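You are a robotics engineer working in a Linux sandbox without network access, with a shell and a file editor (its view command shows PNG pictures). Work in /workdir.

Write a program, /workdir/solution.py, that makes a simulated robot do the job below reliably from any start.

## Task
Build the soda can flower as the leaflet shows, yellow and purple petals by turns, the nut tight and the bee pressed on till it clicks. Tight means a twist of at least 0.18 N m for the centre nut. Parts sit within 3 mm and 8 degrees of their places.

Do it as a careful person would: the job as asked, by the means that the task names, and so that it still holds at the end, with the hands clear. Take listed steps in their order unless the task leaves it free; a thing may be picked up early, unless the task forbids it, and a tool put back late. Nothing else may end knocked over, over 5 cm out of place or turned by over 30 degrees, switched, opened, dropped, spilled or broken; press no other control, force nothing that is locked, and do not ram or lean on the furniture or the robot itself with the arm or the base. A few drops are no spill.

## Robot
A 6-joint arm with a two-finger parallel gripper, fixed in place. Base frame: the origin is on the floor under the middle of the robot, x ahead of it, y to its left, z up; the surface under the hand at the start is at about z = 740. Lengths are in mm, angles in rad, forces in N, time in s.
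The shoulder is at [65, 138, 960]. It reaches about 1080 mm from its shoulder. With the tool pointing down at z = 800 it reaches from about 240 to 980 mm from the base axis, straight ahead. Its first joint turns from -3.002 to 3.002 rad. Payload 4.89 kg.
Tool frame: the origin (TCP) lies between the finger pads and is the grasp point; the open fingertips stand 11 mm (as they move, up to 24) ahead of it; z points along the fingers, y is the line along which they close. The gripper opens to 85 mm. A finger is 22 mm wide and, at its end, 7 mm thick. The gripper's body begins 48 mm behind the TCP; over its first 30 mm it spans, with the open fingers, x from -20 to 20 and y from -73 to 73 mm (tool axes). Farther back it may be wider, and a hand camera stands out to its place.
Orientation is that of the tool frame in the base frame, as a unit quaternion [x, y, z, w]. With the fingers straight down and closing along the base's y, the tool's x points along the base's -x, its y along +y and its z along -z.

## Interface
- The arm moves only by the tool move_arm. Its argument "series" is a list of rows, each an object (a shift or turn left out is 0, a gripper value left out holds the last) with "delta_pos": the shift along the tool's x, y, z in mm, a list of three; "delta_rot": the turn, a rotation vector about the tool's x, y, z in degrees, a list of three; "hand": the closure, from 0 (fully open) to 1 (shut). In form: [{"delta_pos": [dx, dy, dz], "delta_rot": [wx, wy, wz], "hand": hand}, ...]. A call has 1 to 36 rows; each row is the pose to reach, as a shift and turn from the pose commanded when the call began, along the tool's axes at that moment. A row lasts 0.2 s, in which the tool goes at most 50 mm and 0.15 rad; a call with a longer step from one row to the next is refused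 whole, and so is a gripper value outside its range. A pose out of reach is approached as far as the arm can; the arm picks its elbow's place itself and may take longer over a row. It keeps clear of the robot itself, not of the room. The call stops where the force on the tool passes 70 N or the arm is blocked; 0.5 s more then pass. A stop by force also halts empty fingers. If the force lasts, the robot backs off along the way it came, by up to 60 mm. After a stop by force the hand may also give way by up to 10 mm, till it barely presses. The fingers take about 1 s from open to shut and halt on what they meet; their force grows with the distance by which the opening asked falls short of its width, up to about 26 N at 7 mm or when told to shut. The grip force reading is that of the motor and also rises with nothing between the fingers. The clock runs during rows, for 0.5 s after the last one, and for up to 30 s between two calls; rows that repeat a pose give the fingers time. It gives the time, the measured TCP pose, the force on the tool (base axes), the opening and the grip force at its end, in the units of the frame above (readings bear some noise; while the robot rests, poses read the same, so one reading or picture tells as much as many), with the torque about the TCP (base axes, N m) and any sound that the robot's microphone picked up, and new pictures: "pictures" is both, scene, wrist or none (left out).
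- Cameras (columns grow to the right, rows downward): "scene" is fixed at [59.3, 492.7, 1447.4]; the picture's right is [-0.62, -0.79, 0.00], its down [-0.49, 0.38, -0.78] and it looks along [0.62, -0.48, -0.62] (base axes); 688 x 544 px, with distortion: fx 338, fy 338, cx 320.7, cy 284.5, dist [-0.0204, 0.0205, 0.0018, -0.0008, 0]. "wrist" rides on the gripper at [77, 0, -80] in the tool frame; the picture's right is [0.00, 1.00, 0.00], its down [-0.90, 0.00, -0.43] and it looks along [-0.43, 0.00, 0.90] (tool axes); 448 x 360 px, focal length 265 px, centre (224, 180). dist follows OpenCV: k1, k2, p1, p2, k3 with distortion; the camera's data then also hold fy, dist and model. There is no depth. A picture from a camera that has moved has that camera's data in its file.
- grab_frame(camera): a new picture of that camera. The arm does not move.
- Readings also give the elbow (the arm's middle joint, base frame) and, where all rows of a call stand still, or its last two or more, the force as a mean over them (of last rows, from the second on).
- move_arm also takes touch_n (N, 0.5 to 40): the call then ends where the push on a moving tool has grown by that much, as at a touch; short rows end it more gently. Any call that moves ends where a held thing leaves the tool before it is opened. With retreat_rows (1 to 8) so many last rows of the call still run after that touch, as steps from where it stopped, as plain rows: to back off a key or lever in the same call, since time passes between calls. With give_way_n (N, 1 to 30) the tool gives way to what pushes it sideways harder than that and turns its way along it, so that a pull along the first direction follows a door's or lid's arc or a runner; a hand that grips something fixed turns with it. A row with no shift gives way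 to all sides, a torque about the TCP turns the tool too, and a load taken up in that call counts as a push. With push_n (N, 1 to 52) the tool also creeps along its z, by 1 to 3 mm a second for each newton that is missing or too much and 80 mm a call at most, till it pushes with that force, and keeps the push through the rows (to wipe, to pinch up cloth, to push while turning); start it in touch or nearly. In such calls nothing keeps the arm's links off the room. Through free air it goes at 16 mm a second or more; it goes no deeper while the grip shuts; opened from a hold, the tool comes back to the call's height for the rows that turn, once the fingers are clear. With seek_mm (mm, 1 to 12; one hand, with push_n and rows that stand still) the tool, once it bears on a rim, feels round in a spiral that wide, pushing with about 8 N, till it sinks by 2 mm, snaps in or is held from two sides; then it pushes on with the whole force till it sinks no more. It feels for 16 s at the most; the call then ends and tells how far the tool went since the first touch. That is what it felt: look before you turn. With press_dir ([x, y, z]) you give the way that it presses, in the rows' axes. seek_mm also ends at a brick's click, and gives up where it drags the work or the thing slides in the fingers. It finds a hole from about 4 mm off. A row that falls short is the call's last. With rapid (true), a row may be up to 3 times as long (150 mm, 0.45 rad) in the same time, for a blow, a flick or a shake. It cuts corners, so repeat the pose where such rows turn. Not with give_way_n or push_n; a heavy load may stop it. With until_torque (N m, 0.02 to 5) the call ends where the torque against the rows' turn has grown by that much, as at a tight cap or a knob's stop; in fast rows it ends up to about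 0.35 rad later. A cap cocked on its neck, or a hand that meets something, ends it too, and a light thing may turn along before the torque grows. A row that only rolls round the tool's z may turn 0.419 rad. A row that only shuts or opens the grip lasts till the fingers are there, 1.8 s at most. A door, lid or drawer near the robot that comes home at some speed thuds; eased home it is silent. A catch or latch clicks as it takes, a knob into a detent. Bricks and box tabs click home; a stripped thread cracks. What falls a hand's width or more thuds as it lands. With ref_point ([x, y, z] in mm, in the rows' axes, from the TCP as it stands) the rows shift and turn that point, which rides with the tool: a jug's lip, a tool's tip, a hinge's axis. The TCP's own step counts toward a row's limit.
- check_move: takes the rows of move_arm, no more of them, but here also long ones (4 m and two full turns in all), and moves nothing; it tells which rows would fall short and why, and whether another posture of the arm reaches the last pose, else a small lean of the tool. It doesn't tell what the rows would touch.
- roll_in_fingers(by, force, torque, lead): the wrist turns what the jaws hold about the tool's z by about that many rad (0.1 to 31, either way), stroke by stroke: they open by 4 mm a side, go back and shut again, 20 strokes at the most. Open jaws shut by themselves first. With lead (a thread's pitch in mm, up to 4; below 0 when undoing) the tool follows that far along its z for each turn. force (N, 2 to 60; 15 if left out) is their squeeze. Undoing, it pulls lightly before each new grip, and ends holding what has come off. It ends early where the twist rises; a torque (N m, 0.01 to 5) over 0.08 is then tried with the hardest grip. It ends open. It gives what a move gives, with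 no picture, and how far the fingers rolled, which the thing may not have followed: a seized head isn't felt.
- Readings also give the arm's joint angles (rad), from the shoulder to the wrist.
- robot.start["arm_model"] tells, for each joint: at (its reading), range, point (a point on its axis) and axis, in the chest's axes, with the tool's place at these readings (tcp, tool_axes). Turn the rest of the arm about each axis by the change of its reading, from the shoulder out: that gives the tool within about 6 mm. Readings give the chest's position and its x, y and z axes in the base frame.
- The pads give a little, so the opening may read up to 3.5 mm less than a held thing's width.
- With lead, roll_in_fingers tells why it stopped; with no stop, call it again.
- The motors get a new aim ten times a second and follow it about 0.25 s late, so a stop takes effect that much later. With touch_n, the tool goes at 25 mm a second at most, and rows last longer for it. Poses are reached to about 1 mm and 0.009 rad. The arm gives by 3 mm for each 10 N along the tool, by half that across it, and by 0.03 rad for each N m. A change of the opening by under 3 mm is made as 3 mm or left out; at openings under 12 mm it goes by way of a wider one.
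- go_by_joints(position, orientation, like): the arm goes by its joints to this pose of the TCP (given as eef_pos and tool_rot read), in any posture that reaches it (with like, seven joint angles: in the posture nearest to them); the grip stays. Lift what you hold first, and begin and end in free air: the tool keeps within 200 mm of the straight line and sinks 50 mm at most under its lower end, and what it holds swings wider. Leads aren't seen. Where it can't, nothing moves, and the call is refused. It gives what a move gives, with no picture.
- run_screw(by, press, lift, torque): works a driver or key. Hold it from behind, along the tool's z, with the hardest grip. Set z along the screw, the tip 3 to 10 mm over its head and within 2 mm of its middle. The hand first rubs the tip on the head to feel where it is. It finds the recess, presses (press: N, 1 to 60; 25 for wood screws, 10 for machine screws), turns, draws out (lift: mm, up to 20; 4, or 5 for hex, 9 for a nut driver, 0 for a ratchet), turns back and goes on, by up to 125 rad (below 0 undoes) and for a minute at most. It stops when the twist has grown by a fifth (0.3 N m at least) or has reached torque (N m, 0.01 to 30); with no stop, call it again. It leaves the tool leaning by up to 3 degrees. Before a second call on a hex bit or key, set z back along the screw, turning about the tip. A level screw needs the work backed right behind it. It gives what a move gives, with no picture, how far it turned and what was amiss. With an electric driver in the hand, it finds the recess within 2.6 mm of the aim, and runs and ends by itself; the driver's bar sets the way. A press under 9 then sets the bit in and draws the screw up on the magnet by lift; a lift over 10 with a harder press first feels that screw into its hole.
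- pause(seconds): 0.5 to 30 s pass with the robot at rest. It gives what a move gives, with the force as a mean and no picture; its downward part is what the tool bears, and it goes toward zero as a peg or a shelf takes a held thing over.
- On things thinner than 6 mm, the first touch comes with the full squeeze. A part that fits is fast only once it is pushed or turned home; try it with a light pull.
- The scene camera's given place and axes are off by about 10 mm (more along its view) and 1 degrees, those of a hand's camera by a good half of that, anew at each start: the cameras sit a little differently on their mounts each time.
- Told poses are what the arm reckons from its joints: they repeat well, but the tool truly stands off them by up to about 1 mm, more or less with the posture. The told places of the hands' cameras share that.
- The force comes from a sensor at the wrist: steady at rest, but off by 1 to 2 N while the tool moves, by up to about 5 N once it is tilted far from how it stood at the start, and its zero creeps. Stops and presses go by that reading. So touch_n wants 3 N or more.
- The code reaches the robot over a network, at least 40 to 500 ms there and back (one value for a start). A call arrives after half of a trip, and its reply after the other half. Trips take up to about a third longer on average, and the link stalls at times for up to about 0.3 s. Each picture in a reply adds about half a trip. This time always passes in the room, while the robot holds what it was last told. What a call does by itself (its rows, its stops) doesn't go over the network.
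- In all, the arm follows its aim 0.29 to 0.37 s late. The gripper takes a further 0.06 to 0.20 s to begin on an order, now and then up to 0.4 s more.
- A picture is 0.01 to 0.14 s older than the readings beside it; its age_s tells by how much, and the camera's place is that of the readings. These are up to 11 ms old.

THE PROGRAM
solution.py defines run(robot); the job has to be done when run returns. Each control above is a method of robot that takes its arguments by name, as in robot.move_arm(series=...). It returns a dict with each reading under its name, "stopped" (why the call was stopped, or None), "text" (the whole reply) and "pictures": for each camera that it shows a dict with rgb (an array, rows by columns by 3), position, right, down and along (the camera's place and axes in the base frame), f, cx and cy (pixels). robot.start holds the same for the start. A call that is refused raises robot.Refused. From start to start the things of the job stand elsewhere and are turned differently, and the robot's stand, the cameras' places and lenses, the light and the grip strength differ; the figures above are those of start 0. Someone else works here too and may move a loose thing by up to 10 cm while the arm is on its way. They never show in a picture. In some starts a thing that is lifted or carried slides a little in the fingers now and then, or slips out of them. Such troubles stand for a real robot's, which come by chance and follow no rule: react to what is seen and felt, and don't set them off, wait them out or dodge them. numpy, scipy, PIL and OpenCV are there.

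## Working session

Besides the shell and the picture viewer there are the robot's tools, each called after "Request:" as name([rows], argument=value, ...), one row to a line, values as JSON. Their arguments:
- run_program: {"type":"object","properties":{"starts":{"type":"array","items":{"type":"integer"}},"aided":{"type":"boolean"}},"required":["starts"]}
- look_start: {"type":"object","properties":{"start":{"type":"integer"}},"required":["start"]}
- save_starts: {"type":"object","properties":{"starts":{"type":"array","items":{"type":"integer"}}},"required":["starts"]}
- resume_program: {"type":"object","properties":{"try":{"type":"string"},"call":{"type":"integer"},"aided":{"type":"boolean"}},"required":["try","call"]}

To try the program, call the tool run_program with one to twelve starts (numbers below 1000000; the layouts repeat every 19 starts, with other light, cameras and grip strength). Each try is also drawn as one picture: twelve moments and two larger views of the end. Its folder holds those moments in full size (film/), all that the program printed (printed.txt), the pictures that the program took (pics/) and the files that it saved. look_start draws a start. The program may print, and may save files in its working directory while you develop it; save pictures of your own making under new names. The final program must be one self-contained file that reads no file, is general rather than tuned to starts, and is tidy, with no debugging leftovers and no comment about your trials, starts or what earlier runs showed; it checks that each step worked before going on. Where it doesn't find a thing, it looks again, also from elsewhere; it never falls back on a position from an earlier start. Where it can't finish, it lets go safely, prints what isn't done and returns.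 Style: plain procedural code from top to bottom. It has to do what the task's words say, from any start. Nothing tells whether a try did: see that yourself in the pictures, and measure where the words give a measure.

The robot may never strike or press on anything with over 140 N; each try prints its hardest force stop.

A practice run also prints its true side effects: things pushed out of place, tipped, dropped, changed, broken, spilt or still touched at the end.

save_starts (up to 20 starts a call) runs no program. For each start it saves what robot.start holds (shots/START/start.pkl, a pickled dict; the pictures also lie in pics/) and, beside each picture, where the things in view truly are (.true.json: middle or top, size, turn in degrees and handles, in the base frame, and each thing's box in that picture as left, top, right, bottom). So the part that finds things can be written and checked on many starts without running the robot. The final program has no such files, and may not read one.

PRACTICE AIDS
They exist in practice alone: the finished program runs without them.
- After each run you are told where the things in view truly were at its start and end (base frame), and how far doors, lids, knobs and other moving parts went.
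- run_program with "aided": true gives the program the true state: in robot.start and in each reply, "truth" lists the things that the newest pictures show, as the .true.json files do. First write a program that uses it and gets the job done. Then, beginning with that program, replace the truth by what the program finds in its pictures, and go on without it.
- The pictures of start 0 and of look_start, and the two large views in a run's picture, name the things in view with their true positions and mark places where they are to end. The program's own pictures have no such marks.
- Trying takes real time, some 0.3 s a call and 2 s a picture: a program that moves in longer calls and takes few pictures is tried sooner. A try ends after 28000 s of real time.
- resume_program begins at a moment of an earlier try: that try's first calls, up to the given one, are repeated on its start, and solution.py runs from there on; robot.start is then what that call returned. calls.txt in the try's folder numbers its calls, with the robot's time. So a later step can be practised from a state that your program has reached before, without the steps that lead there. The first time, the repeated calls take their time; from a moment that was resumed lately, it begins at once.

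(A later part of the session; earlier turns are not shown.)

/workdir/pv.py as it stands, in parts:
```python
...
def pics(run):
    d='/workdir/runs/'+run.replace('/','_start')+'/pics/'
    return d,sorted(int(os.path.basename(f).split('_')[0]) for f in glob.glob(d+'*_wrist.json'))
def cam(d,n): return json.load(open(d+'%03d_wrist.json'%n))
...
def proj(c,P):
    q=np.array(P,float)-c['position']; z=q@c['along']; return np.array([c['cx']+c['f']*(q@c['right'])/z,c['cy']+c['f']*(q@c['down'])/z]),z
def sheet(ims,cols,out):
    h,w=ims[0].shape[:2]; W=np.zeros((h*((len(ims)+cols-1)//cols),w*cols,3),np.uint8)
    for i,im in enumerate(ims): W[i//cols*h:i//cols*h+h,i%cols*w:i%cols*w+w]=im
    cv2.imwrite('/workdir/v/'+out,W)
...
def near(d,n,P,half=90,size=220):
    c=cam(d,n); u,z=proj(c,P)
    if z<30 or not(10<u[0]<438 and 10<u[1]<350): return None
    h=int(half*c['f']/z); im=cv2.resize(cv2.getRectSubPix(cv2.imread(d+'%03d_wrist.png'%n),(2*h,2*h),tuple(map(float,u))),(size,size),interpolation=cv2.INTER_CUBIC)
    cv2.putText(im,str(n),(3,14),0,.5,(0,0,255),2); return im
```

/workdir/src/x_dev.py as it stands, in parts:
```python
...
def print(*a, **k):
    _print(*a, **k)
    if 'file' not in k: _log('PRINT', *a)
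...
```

View /workdir/v/a.png

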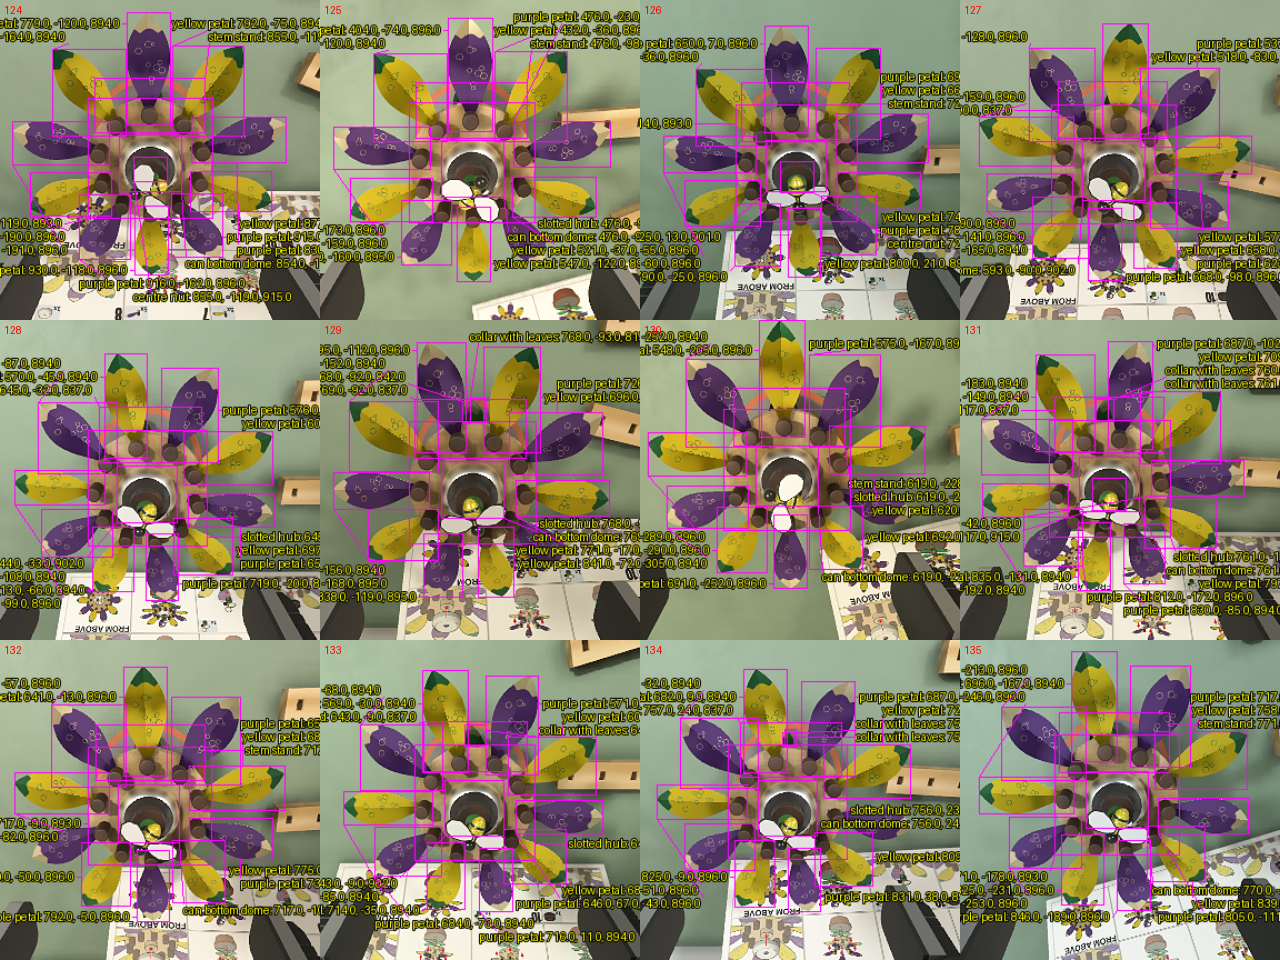

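View /workdir/v/b.png

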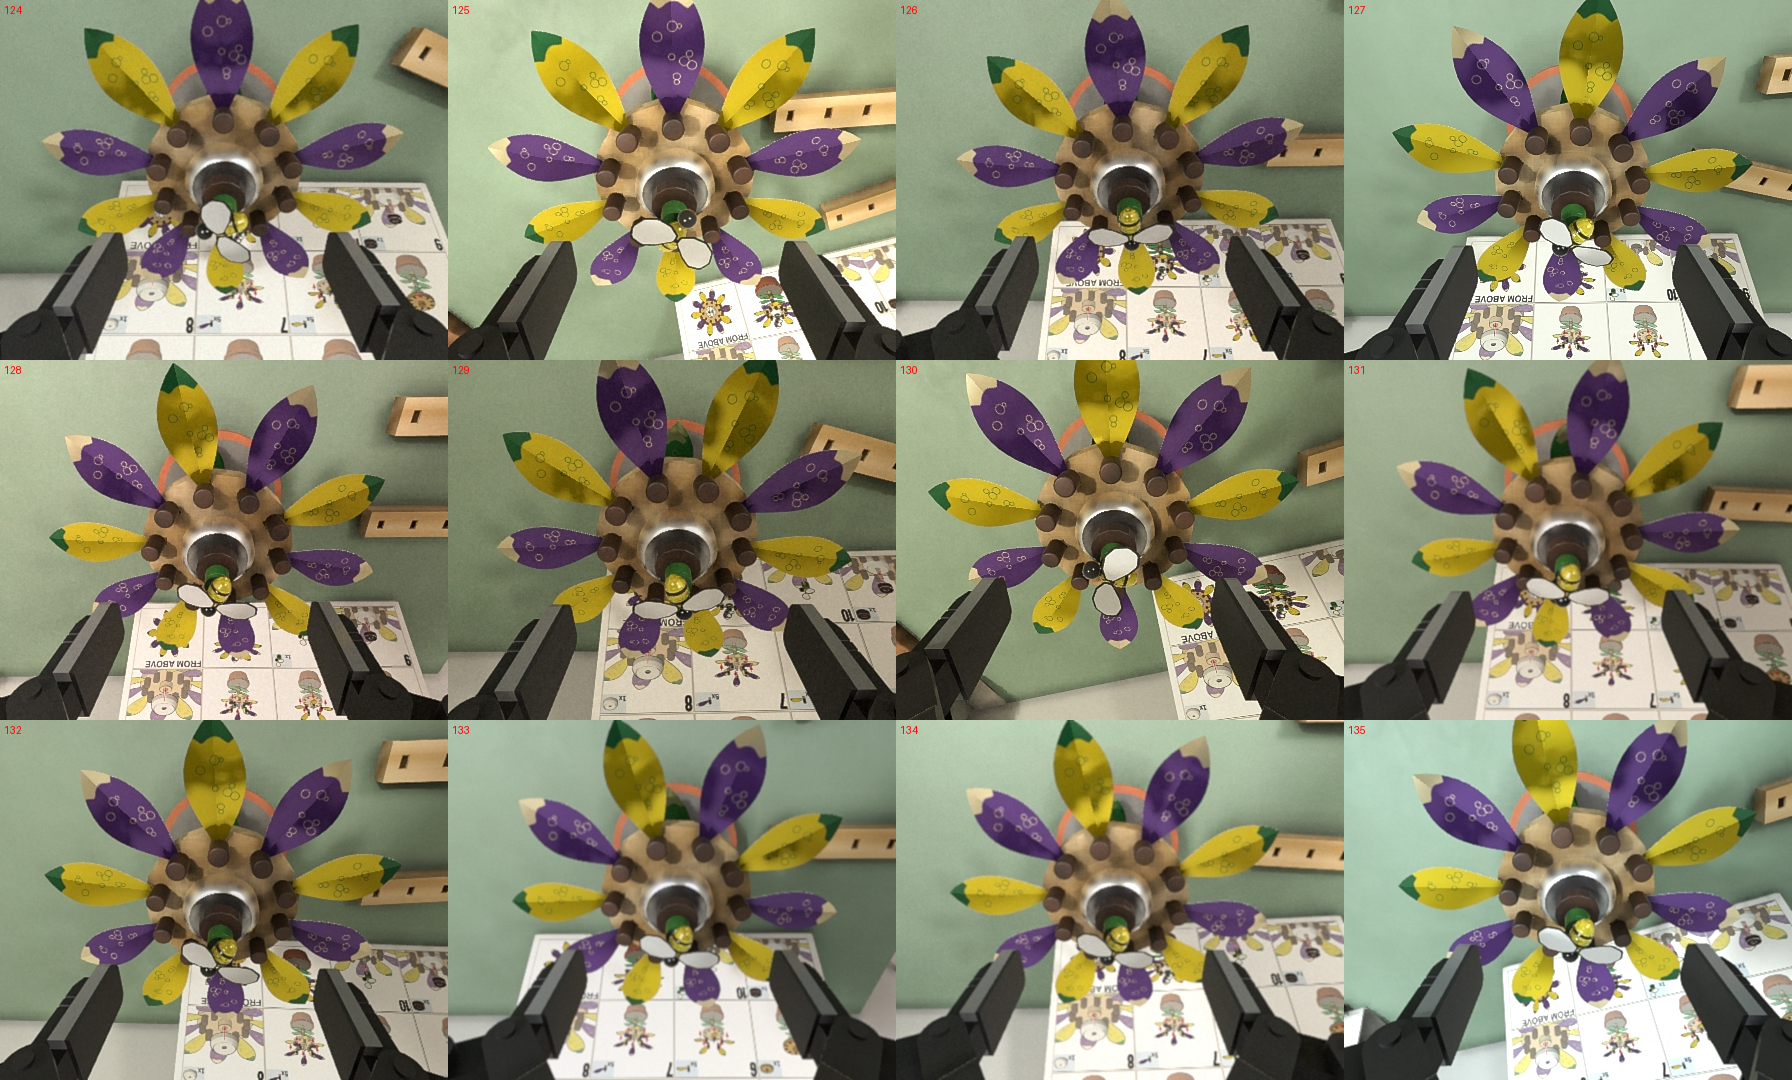

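```bash
cd /workdir && cat runs/079_start*/calls.txt | awk '{ $1="";$2="";$3=""; print }' | cut -c1-60 | sort | uniq -c | sort -rn | head; for s in 124 125 126 127 128 129 130 131 132 133 134 135; do echo "$s roll: $(grep -n roll_in runs/079_start$s/calls.txt | awk '{print $2}' | tr '\n' ' ')"; done; cat src/80_run.py; grep -n "#" solution.py | grep -iE "trial|start [0-9]|run [0-9]|earlier|practice|debug|todo|layout" ; grep -nE "^import|^from" solution.py; grep -n "print(" solution.py
```

```text
  11102    move_arm
     36    roll_in_fingers
124 roll: 2006.0 2069.7 2105.6 
125 roll: 1296.5 1360.2 1394.7 
126 roll: 1431.2 1495.1 1530.5 
127 roll: 1243.0 1307.5 1342.2 
128 roll: 1443.2 1507.7 1545.4 
129 roll: 2094.2 2157.0 2193.5 
130 roll: 1550.8 1613.0 1648.6 
131 roll: 4484.9 4550.0 4585.4 
132 roll: 1475.5 1539.4 1575.9 
133 roll: 2718.0 2782.6 2817.4 
134 roll: 3252.9 3316.9 3354.2 
135 roll: 1354.0 1416.7 1451.9 
# ---------------------------------------------------------------- the job

def steps_left():
    """The names and kinds of the parts that the leaflet still asks for, in its order."""
    steps = [("hub" if kind == "hub" else kind + str(seat), kind) for kind, seat in STACK]
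    steps += [(index, colour) for first, colour in enumerate(PETALS) for index in range(first, 10, 2)]
    steps += [(kind, kind) for kind in SEATS]
    return [step for step in steps if step[0] not in state.built]


def gets_covered(part):
    """Whether the finished flower would be in the way of taking this part."""
    if part.kind not in (*PETALS, *SEATS) or apart(part.pose[0], state.stand) > 230 or len(steps_left()) < 4:
        return False
    return choose_grip(part, None, whole_flower())[1] > min(choose_grip(part)[1], 150) + 14


def tidy_up():
    """Stands tumbled parts up, and moves parts that lie too near the stand."""
    while True:
        tumbled = sorted((part for part in state.loose if part.kind in TUMBLED or part.stray), key=lambda part: choose_grip(part)[1])
        part = tumbled[0] if tumbled else next(filter(gets_covered, state.loose), None)
        if part is None or not tumbled and state.shifts > 12:
            return
        shift_part(part)


def do_step(name, kind):
    """Builds in one part of this kind, or first lays it so that it can be."""
    parts = [part for part in state.loose if part.kind == kind]
    if not parts:
        raise Setback("no " + kind + " is in sight")
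    places = places_for(kind)
    part = min(parts, key=lambda part: min(choose_grip(part, places)[1], 200) + 0.01 * apart(part.pose[0], state.stand))
    grip, _ = choose_grip(part, places)
    if grip is None or kind in PETALS and failures_near(compose(part.pose, grip), 15):
        shift_part(part)
        tidy_up()
        return
    pick_up(part, places)
    if kind in PETALS:
        set_petal(part)
    elif kind == "nut":
        screw_nut(part)
    elif kind == "bee":
        press_bee(part)
    else:
        stack_ring(part, name, SEATS["dome"] if kind == "dome" else STACK[len(state.built)][1])
    if "hub" in state.built:
        find_flower()


def free_the_hand():
    """Sets down what is still in the hand."""
    if state.load and finger_gap() > SHAPES[state.load.kind].width / 2:
        rise()
        put_down()
    state.load = None


def look_afresh():
    """Finds the flower and all loose parts."""
    if state.axis is None:
        get_bearings()
        find_flower()
    else:
        views = look_round()
        find_flower()
        take_stock(views)
        complete_stock(views)


def build():
    """Does the leaflet's steps; after a setback it looks round and goes on from what it sees."""
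    setbacks, lost = [], True
    while lost or steps_left():
        try:
            if lost:
                free_the_hand()
                look_afresh()
                tidy_up()
                lost = False
            else:
                do_step(*steps_left()[0])
        except Setback as setback:
            print("Setback:", setback)
            lost = True
            setbacks.append((len(state.built), str(setback)))
            if len(setbacks) > 40 or setbacks.count(setbacks[-1]) > 6:
                raise Stuck(setback)


def run(robot):
    state.robot, state.shoulder = robot, np.array(robot.start["chest position"]) + [60, 0, 0]
    state.mount, state.tint, state.axis, state.stand, state.obstacles = np.zeros(6), None, None, 0 * UP, cKDTree([0 * UP])
    state.built, state.loose, state.load, state.failed = {}, [], None, []
    state.clicks, state.shifts, state.fallen = 0, 0, set()
    take_reply(robot.start)
    try:
        build()
        print("The flower is built.")
    except (Stuck, robot.Refused) as trouble:
        print("Stopped because", trouble)
        print("Not done:", ", ".join(kind for _, kind in steps_left()) or "the last check")
    try:
        free_the_hand()
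    except (Stuck, Setback, robot.Refused) as trouble:
        print("On letting go:", trouble)
    rise()
6:from types import SimpleNamespace
8:import cv2
9:import numpy as np
10:from scipy.ndimage import gaussian_filter
11:from scipy.optimize import least_squares
12:from scipy.spatial import cKDTree
13:from scipy.spatial.distance import cdist
14:from scipy.spatial.transform import Rotation
991:def footprint(spheres, margin):
1012:        rack &= part.kind in PETALS or ~footprint(spheres_of(part.kind, part.pose), 8 if part.kind in TUMBLED else 14)
1013:    other = solid & ~footprint(scenery(), 14) & ~morph(rack, cv2.MORPH_DILATE, 18)
1296:    room = depth_in(state.table.bare & ~footprint(scenery(without), 0))
2174:            print("Setback:", setback)
2189:        print("The flower is built.")
2191:        print("Stopped because", trouble)
2192:        print("Not done:", ", ".join(kind for _, kind in steps_left()) or "the last check")
2196:        print("On letting go:", trouble)
```

```bash
cd /workdir && cat pv.py | head -60
```

```text
import json,glob,os,re,sys,numpy as np,cv2
def pics(run):
    d='/workdir/runs/'+run.replace('/','_start')+'/pics/'
    return d,sorted(int(os.path.basename(f).split('_')[0]) for f in glob.glob(d+'*_wrist.json'))
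def cam(d,n): return json.load(open(d+'%03d_wrist.json'%n))
def aim(c,z=740):
    p,a=np.array(c['position']),np.array(c['along']); return p+a*(z-p[2])/a[2]
def proj(c,P):
    q=np.array(P,float)-c['position']; z=q@c['along']; return np.array([c['cx']+c['f']*(q@c['right'])/z,c['cy']+c['f']*(q@c['down'])/z]),z
def sheet(ims,cols,out):
    h,w=ims[0].shape[:2]; W=np.zeros((h*((len(ims)+cols-1)//cols),w*cols,3),np.uint8)
    for i,im in enumerate(ims): W[i//cols*h:i//cols*h+h,i%cols*w:i%cols*w+w]=im
    cv2.imwrite('/workdir/v/'+out,W)
def tile(d,n,s=0.6):
    im=cv2.resize(cv2.imread(d+'%03d_wrist.png'%n),None,fx=s,fy=s,interpolation=cv2.INTER_AREA); cv2.putText(im,str(n),(3,14),0,.5,(0,0,255),2); return im
def near(d,n,P,half=90,size=220):
    c=cam(d,n); u,z=proj(c,P)
    if z<30 or not(10<u[0]<438 and 10<u[1]<350): return None
    h=int(half*c['f']/z); im=cv2.resize(cv2.getRectSubPix(cv2.imread(d+'%03d_wrist.png'%n),(2*h,2*h),tuple(map(float,u))),(size,size),interpolation=cv2.INTER_CUBIC)
    cv2.putText(im,str(n),(3,14),0,.5,(0,0,255),2); return im
```

```bash
cd /workdir && cat > t213.py <<'E'
from pv import *
stands={124:(855,-119),125:(476,-98),126:(725,14),127:(593,-90),128:(645,-32),129:(769,-92),130:(619,-228),131:(761,-117),132:(717,-10),133:(643,-9),134:(757,24),135:(771,-178)}
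def row(s,count,size=150):
    d,ns=pics('079/%d'%s); P=[*stands[s],893]
    good=[]
    for n in ns:
        if n<230: continue
        c=cam(d,n); u,z=proj(c,P)
        if 190<z<420 and 120<u[0]<330 and 80<u[1]<260: good.append(n)
    pick=[]
    for t in np.linspace(good[0],good[-1],count):
        pick.append(min(good,key=lambda n:abs(n-t)))
    out=[]
    for n in pick:
        im=near(d,n,P,half=125,size=size); cv2.putText(im,str(s),(3,size-4),0,.45,(255,0,0),2); out.append(im)
    return out
ims=[]
for s in (124,128,129): ims+=row(s,24)
sheet(ims,12,'a.png')
ims=[]
for s in (131,133,134): ims+=row(s,24)
sheet(ims,12,'b.png')
E
python t213.py
```

```text
(no output)
```

View /workdir/v/a.png

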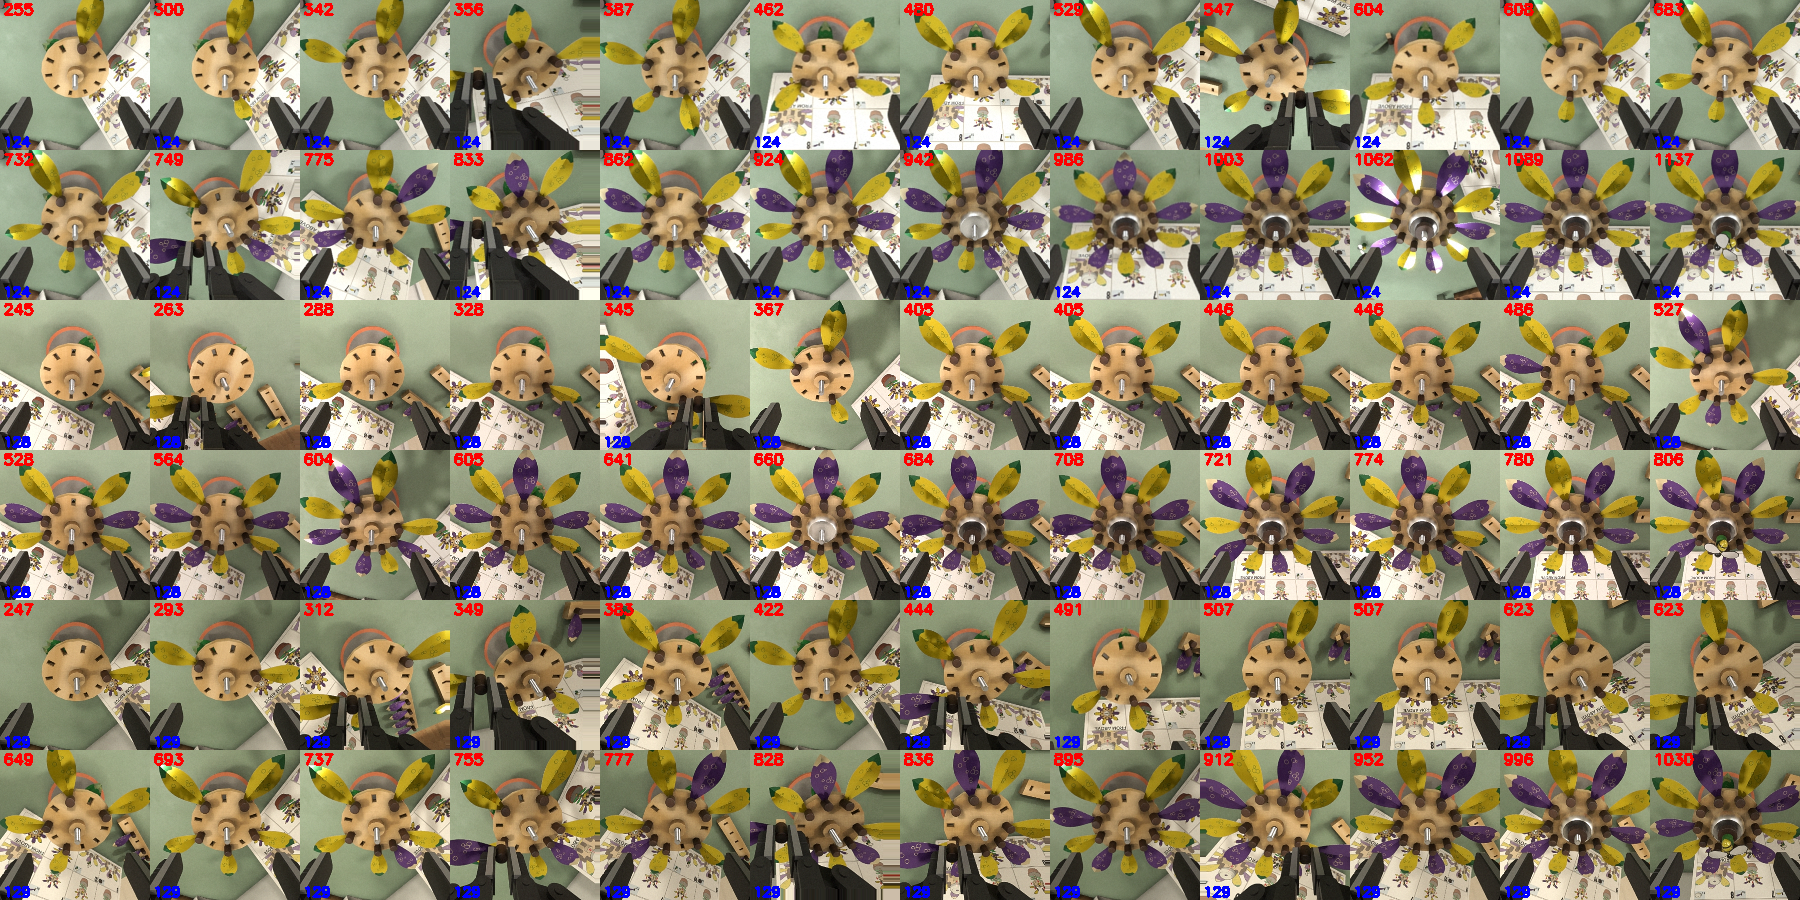

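View /workdir/v/b.png

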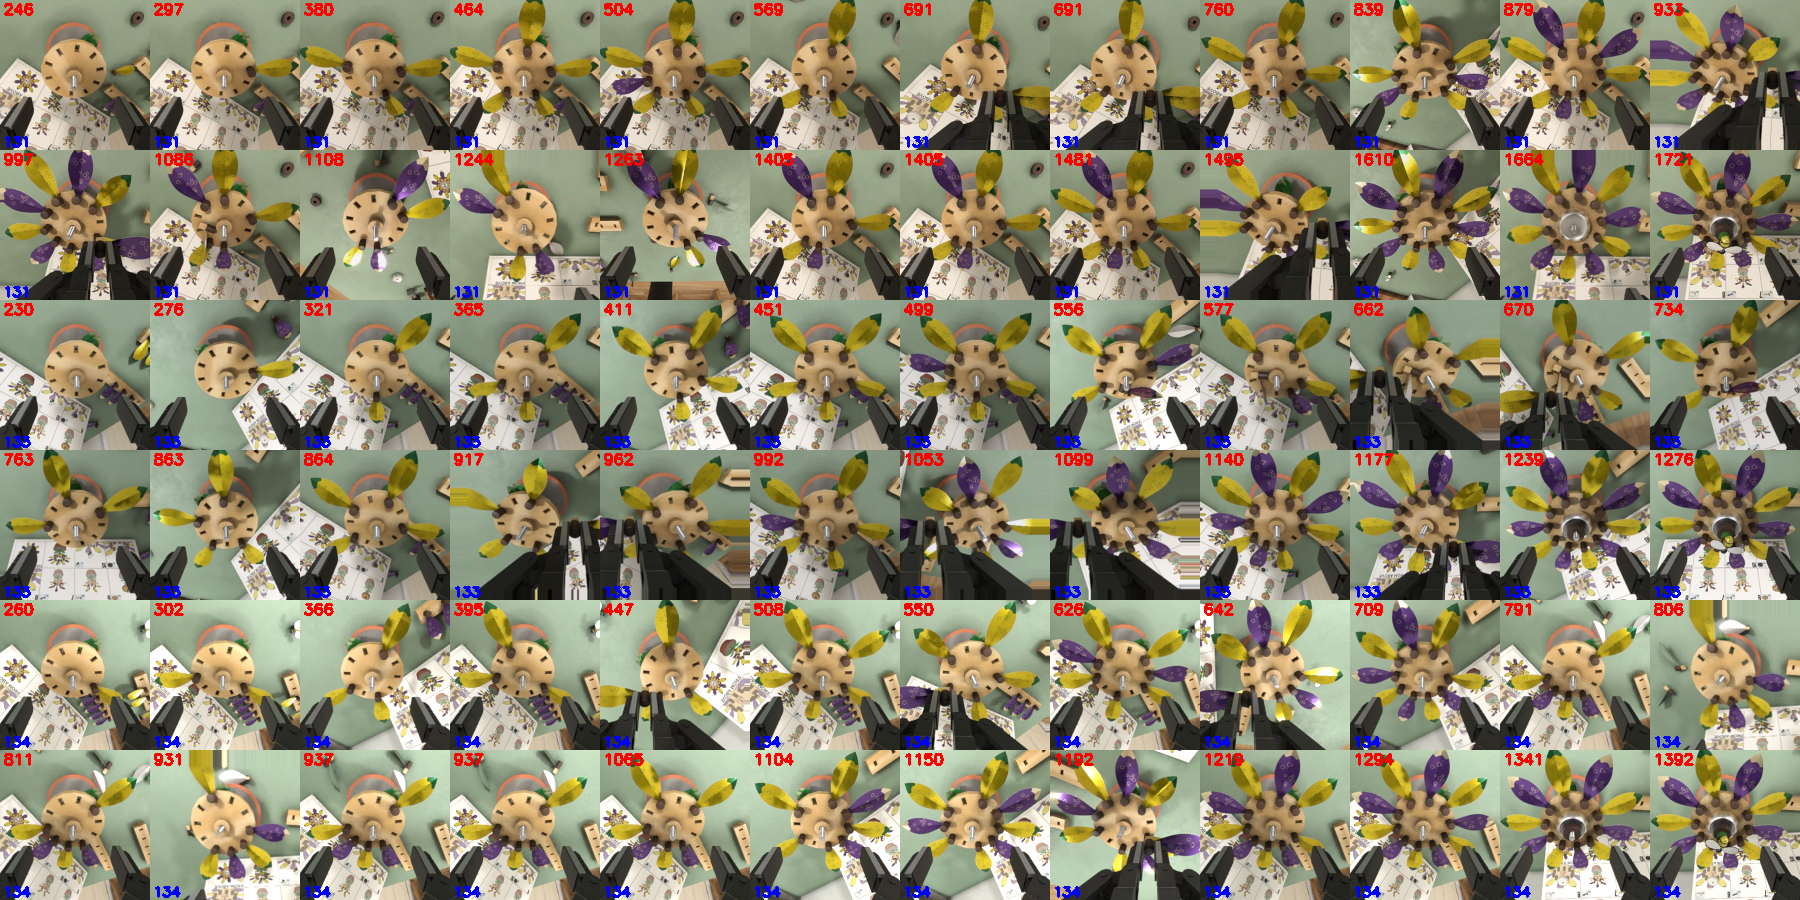

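```bash
cd /workdir && cat > t214.py <<'E'
exec(open('t213.py').read().split("ims=[]\nfor s in (124")[0])
ims=[]
for s in (125,126,127,130,132,135): ims+=row(s,14,130)
sheet(ims,14,'a.png')
d,ns=pics('079/128'); ims=[]
for n in ns:
    if n>=700:
        im=near(d,n,[645,-32,893],half=125,size=150)
        if im is not None: ims.append(im)
print(len(ims)); sheet(ims[:48],12,'b.png')
E
python t214.py
```

```text
39
```

View /workdir/v/a.png

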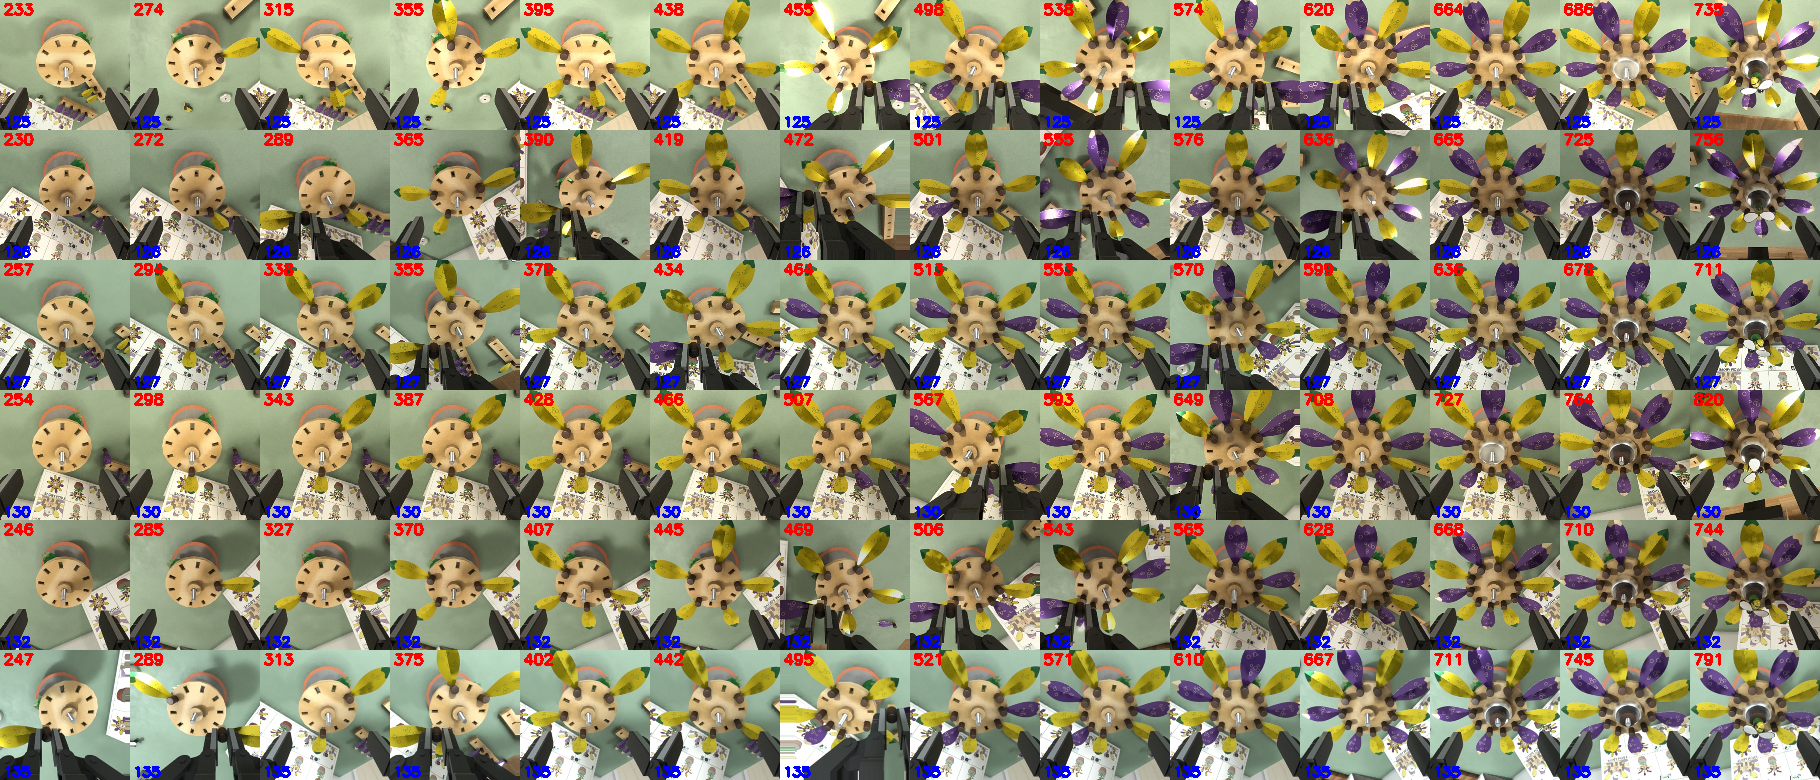

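View /workdir/v/b.png

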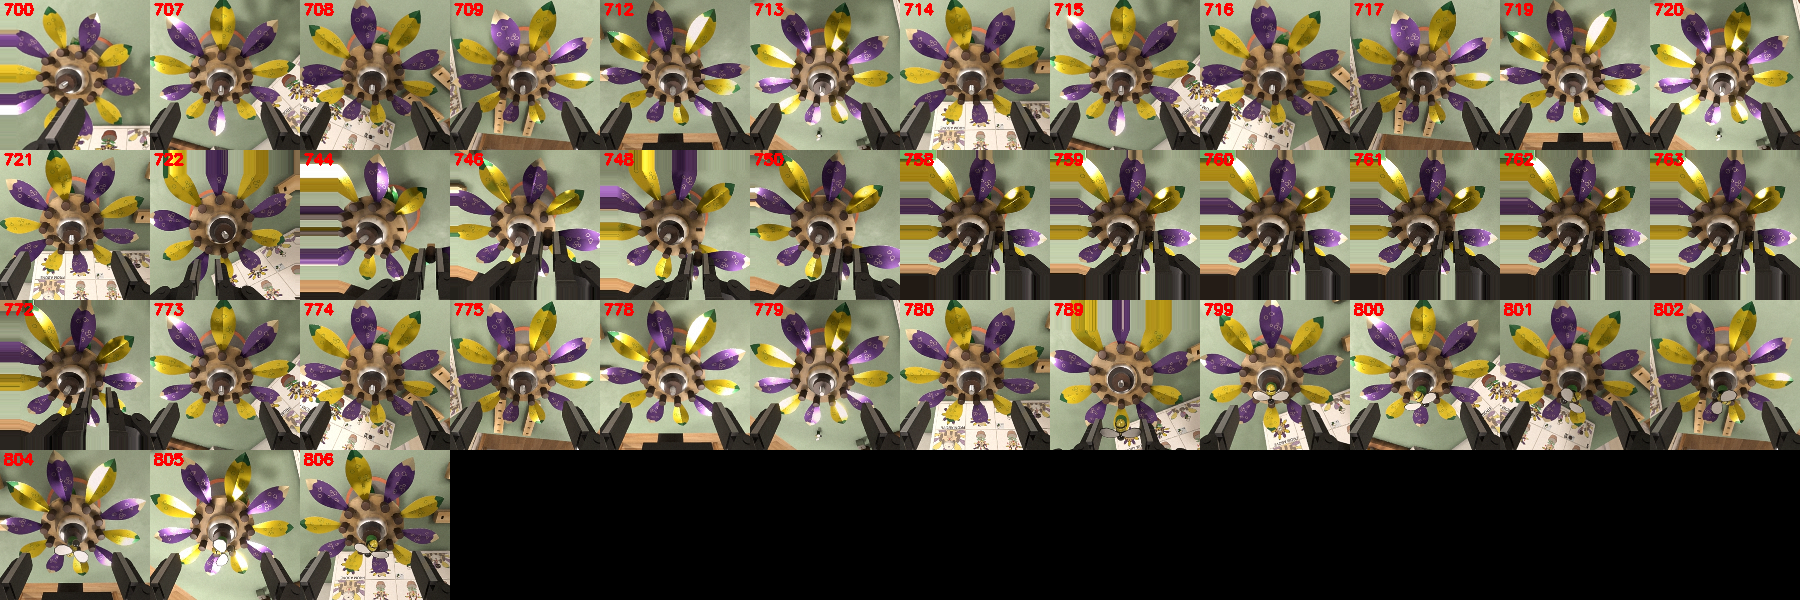

